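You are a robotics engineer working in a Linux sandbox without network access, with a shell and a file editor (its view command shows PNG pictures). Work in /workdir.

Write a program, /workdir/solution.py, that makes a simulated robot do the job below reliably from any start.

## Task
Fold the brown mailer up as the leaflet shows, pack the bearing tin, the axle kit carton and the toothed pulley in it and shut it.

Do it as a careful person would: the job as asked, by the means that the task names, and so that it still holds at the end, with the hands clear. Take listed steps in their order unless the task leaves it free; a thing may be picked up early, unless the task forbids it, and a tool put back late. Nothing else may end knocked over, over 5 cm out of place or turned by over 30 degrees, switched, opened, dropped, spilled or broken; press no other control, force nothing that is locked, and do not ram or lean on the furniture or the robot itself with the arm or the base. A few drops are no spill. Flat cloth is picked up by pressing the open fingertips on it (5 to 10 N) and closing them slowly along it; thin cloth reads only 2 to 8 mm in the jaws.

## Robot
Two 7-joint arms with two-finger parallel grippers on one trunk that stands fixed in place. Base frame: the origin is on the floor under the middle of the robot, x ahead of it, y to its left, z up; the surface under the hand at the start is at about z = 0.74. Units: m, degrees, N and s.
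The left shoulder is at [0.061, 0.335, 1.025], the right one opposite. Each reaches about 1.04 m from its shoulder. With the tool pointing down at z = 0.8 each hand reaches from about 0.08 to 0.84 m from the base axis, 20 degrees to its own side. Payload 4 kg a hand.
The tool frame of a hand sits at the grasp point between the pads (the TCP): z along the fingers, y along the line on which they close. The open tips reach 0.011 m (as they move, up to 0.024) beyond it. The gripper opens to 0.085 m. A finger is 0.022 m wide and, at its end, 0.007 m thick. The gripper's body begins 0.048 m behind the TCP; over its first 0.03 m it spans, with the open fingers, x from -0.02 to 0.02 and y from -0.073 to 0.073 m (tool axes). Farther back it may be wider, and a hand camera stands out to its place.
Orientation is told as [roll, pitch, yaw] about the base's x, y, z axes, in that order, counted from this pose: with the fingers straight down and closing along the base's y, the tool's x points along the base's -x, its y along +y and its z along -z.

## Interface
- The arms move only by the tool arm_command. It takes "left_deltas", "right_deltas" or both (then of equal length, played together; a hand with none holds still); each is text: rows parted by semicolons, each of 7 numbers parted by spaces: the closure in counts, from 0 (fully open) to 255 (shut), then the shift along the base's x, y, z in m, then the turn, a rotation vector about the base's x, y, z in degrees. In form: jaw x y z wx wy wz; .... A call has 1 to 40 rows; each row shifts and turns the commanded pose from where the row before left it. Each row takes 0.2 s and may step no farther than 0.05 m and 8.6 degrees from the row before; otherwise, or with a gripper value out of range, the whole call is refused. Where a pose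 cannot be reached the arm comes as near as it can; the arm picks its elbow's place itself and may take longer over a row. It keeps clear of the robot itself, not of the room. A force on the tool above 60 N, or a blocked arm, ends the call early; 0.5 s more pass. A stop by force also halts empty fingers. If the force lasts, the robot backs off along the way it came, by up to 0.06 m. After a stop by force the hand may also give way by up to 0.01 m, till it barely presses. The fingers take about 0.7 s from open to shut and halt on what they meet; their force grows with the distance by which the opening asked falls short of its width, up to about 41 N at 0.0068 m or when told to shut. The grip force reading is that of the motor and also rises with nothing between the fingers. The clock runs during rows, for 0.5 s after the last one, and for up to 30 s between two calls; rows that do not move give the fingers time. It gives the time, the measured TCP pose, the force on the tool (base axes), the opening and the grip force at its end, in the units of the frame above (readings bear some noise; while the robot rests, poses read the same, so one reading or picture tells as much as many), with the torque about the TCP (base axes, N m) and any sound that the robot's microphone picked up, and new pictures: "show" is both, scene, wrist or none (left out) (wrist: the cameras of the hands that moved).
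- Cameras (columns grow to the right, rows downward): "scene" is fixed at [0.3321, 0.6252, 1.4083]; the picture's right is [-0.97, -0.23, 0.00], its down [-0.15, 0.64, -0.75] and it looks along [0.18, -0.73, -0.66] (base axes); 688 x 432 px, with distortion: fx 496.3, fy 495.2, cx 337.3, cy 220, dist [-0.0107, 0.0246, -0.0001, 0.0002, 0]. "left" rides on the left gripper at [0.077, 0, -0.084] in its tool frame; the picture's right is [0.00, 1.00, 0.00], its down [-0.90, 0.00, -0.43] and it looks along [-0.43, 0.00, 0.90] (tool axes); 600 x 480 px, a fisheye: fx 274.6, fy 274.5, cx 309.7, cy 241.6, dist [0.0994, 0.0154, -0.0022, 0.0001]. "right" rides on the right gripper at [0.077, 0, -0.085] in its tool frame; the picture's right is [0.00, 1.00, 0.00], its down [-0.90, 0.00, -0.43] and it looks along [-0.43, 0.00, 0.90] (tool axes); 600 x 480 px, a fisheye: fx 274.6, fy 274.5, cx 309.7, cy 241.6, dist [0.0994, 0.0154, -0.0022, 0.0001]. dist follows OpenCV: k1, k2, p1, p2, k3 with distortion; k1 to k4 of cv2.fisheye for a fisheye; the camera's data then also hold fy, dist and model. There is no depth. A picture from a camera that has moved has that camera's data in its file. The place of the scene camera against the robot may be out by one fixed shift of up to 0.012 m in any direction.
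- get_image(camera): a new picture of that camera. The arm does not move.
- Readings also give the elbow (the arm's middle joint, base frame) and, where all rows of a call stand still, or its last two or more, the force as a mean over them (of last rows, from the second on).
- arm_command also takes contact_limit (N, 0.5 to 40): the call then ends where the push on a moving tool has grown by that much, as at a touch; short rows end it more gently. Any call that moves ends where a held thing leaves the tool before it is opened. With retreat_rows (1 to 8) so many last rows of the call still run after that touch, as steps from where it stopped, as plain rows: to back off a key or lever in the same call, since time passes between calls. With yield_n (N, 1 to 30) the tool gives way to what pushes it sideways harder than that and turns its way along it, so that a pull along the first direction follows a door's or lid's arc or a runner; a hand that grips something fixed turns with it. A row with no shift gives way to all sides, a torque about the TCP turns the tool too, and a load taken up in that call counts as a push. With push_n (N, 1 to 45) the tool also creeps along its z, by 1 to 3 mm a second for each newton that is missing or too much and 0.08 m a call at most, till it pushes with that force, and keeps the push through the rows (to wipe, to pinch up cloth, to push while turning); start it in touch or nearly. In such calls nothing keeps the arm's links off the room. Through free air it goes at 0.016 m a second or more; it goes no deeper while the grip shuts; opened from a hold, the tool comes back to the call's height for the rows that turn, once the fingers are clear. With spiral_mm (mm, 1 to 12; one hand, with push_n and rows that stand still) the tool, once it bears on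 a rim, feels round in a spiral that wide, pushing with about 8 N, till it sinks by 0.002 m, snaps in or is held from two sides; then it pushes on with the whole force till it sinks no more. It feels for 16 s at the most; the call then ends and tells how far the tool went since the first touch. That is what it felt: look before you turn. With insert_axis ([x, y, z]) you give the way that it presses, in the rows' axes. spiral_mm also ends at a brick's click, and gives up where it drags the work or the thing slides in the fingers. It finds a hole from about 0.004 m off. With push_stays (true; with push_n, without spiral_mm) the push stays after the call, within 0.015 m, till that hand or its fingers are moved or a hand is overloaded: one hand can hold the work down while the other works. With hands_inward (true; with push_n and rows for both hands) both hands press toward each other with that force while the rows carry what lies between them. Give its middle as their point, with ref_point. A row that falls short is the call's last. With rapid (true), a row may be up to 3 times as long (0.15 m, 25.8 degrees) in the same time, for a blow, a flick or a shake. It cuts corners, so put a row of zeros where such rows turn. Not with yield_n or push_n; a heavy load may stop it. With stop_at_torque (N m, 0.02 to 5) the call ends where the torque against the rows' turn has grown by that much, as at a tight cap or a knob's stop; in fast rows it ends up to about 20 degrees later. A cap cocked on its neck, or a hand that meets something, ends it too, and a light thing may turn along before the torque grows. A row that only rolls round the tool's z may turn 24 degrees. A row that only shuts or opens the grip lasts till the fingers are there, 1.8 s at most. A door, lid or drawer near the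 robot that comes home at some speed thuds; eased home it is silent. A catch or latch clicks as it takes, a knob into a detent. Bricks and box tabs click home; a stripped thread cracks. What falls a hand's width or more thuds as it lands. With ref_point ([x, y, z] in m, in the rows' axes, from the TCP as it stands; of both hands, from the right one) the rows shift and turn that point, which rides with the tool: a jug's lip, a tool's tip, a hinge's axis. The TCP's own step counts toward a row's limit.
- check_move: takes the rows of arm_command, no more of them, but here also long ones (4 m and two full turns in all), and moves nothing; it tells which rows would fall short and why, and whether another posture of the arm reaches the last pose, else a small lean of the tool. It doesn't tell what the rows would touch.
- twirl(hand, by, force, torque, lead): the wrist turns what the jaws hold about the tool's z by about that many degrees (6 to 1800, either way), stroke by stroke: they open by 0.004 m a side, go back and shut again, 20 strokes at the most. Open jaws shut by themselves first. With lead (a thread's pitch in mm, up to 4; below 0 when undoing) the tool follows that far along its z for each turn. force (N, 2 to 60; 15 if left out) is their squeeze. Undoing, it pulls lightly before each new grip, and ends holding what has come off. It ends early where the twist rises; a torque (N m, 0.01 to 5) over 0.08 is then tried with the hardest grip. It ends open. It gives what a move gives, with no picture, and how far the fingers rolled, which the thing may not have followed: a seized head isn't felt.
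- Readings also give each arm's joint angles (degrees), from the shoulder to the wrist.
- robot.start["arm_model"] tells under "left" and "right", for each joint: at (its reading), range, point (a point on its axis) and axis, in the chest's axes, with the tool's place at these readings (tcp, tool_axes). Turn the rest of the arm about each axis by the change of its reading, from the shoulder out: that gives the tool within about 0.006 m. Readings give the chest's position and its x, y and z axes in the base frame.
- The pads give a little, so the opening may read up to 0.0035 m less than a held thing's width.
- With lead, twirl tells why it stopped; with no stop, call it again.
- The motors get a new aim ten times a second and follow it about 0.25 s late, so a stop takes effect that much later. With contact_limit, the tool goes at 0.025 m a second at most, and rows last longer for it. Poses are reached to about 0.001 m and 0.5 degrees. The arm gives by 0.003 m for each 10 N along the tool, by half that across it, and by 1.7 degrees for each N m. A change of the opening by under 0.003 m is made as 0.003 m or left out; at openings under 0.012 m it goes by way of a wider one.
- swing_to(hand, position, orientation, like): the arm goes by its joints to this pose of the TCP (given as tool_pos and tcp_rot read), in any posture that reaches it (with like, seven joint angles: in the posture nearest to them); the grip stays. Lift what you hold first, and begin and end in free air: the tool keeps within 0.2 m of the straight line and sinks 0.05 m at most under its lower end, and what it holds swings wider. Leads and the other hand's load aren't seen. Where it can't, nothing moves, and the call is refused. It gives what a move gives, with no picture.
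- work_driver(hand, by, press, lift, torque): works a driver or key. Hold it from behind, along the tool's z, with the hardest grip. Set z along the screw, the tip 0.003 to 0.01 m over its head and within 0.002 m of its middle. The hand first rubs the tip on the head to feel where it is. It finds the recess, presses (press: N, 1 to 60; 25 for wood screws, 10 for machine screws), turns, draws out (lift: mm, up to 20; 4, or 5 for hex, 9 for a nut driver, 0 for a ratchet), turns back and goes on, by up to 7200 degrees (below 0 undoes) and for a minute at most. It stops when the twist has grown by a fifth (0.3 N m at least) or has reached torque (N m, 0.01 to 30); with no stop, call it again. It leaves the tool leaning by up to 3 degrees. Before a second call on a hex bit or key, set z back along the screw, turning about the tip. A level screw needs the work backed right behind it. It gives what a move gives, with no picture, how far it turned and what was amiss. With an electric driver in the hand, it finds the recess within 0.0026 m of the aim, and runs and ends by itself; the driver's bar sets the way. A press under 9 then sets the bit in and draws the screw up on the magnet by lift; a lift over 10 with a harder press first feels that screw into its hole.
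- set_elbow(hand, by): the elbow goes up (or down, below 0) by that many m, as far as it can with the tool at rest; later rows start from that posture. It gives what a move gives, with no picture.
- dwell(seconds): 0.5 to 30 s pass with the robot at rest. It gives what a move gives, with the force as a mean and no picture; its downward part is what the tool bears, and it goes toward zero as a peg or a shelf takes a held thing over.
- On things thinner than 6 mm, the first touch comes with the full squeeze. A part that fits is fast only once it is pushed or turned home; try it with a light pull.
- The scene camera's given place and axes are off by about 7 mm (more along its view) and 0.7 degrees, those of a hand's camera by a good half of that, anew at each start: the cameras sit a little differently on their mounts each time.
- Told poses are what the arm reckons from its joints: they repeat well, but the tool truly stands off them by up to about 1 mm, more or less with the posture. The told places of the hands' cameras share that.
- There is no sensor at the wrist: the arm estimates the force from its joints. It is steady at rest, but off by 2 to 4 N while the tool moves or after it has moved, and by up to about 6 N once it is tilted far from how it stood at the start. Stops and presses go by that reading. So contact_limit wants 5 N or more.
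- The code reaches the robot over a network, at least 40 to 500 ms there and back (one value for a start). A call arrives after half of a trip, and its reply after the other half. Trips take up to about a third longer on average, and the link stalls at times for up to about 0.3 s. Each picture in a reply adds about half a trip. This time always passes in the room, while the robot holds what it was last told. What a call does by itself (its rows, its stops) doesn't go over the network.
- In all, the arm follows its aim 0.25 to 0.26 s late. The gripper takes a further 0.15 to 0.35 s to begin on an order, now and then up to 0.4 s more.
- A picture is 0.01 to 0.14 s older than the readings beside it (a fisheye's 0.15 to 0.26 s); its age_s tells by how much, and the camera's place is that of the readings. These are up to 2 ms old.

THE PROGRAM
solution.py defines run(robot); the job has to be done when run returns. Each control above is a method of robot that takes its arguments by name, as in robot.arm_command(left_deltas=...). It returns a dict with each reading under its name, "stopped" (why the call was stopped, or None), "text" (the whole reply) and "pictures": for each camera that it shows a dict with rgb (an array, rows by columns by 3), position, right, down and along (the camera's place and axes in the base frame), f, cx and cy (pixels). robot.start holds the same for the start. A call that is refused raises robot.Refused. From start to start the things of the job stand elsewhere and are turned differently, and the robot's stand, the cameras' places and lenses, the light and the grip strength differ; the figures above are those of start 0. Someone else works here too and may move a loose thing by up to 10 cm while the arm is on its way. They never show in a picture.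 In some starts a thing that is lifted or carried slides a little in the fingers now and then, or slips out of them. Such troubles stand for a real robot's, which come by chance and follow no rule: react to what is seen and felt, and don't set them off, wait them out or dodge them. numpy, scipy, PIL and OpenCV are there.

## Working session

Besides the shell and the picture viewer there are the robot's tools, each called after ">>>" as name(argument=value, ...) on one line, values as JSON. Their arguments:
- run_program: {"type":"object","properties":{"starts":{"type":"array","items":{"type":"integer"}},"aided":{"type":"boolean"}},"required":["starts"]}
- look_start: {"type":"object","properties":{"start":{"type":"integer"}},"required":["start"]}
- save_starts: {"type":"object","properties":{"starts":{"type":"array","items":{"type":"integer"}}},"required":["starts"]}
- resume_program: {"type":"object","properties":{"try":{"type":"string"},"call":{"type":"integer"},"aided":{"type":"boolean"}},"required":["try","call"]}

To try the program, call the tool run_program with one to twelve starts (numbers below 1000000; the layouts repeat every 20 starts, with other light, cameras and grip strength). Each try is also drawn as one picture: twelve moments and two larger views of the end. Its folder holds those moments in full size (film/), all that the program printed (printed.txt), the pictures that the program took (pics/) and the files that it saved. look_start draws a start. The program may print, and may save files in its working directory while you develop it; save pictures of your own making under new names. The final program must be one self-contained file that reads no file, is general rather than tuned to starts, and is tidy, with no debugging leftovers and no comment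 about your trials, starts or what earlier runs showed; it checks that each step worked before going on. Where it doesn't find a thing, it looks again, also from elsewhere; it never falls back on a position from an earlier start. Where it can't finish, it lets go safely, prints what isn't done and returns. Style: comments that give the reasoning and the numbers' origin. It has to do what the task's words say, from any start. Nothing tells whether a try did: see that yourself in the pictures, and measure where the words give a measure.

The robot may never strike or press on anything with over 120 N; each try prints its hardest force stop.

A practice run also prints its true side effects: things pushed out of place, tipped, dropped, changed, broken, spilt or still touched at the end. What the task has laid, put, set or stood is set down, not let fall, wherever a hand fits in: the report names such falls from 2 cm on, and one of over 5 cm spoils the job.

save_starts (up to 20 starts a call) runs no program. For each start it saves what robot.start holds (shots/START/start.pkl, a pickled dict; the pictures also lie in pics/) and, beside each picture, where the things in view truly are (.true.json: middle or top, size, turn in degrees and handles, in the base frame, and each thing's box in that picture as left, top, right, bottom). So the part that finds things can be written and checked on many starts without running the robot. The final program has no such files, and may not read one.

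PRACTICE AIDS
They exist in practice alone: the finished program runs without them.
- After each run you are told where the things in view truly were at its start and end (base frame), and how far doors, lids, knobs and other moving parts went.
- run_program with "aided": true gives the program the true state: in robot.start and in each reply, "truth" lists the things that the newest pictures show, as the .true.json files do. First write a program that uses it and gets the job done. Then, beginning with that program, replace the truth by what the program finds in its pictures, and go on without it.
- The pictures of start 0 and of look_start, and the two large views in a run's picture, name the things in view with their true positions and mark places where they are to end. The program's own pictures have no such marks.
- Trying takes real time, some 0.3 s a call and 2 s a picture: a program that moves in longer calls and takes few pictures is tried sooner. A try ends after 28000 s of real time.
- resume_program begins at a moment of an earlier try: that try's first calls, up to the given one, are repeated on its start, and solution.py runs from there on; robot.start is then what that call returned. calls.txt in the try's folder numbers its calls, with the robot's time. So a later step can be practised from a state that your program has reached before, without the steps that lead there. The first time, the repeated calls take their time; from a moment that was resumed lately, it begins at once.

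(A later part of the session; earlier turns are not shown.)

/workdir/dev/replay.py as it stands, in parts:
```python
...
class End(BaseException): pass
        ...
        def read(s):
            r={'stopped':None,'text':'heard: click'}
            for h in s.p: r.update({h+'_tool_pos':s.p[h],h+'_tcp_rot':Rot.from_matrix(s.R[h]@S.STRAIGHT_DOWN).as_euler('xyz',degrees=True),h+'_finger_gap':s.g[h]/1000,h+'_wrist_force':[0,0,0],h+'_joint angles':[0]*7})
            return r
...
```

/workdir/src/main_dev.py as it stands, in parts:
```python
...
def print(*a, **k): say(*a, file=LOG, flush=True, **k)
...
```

View /tmp/a.png

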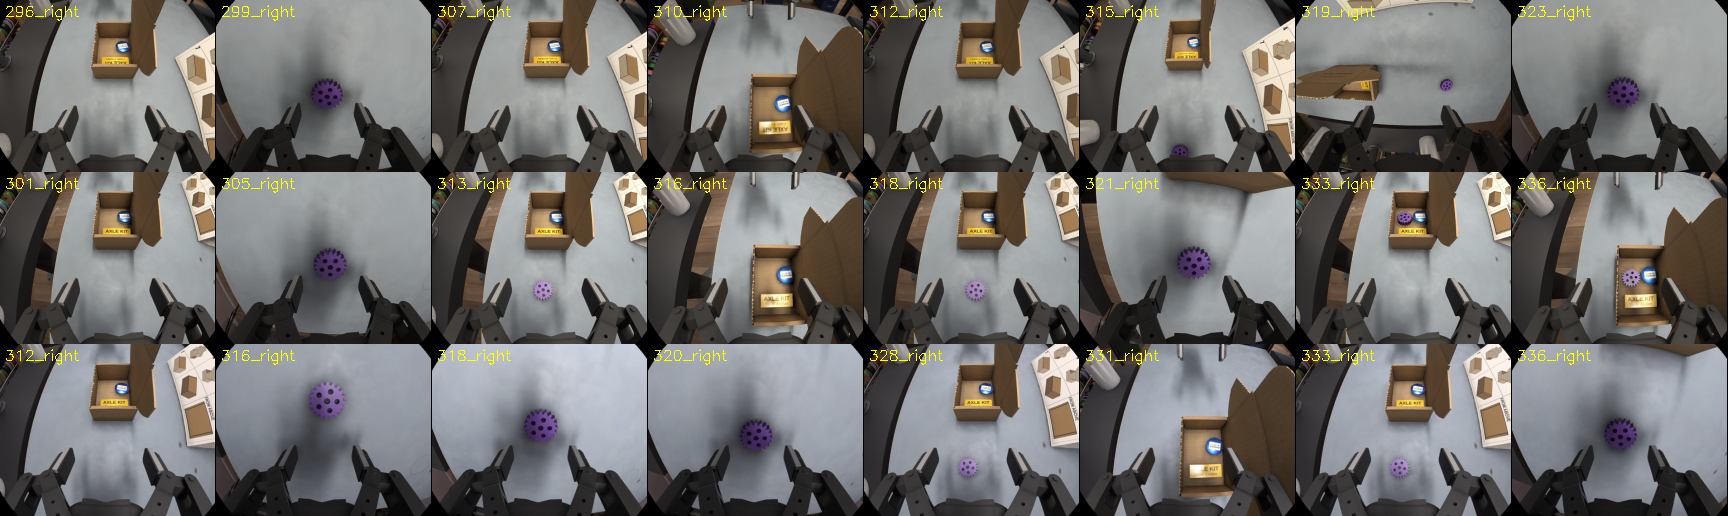

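```bash
cd /workdir && cmp solution.py src/final_053.py && echo same && wc solution.py && python3 -c "import ast;ast.parse(open('solution.py').read());print('ok')" && grep -nE "open\(|pickle|truth|imwrite|imread|np\.save|np\.load" solution.py | head -20; sed -n 1,60p solution.py
```

```text
same
 1789 10963 86774 solution.py
ok
"""Fold the brown mailer as its leaflet shows, pack three things in it and shut it.

Lengths are in mm and angles in degrees. The mailer's own frame has its origin under the middle of
the base panel: u runs toward the right side wall, v toward the lid and w up. A side and the hand
that works on it are both called k (+1 right, -1 left); an end is e (+1 back, -1 front).
"""
import itertools
import re
from collections import namedtuple
from functools import partial

import cv2
import numpy as np
from scipy.spatial.transform import Rotation

U, V, W = np.eye(3)
RIGHT, LEFT, BACK, FRONT = 1, -1, 1, -1
SIDE = {RIGHT: 'right', LEFT: 'left'}
END = {BACK: 'back', FRONT: 'front'}
TABLE = 740.0  # height of the table top, from the task


class Trouble(Exception):
    """A step did not come out as it should."""


def sin(a):
    return np.sin(np.radians(a))


def cos(a):
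    return np.cos(np.radians(a))


def tan(a):
    return np.tan(np.radians(a))


def norm(a):
    return float(np.linalg.norm(a))


def unit(a):
    return np.asarray(a, float) / norm(a)


def wrap(a, turn=360):
    return (a + turn / 2) % turn - turn / 2


def rot(axis, angle):
    x, y, z = unit(axis)
    K = np.array([[0, -z, y], [z, 0, -x], [-y, x, 0]])
    return np.eye(3) + sin(angle) * K + (1 - cos(angle)) * K @ K


class Frame(namedtuple('Frame', 'x y yaw')):
    """The place of something that lies on the table."""

    @property
```

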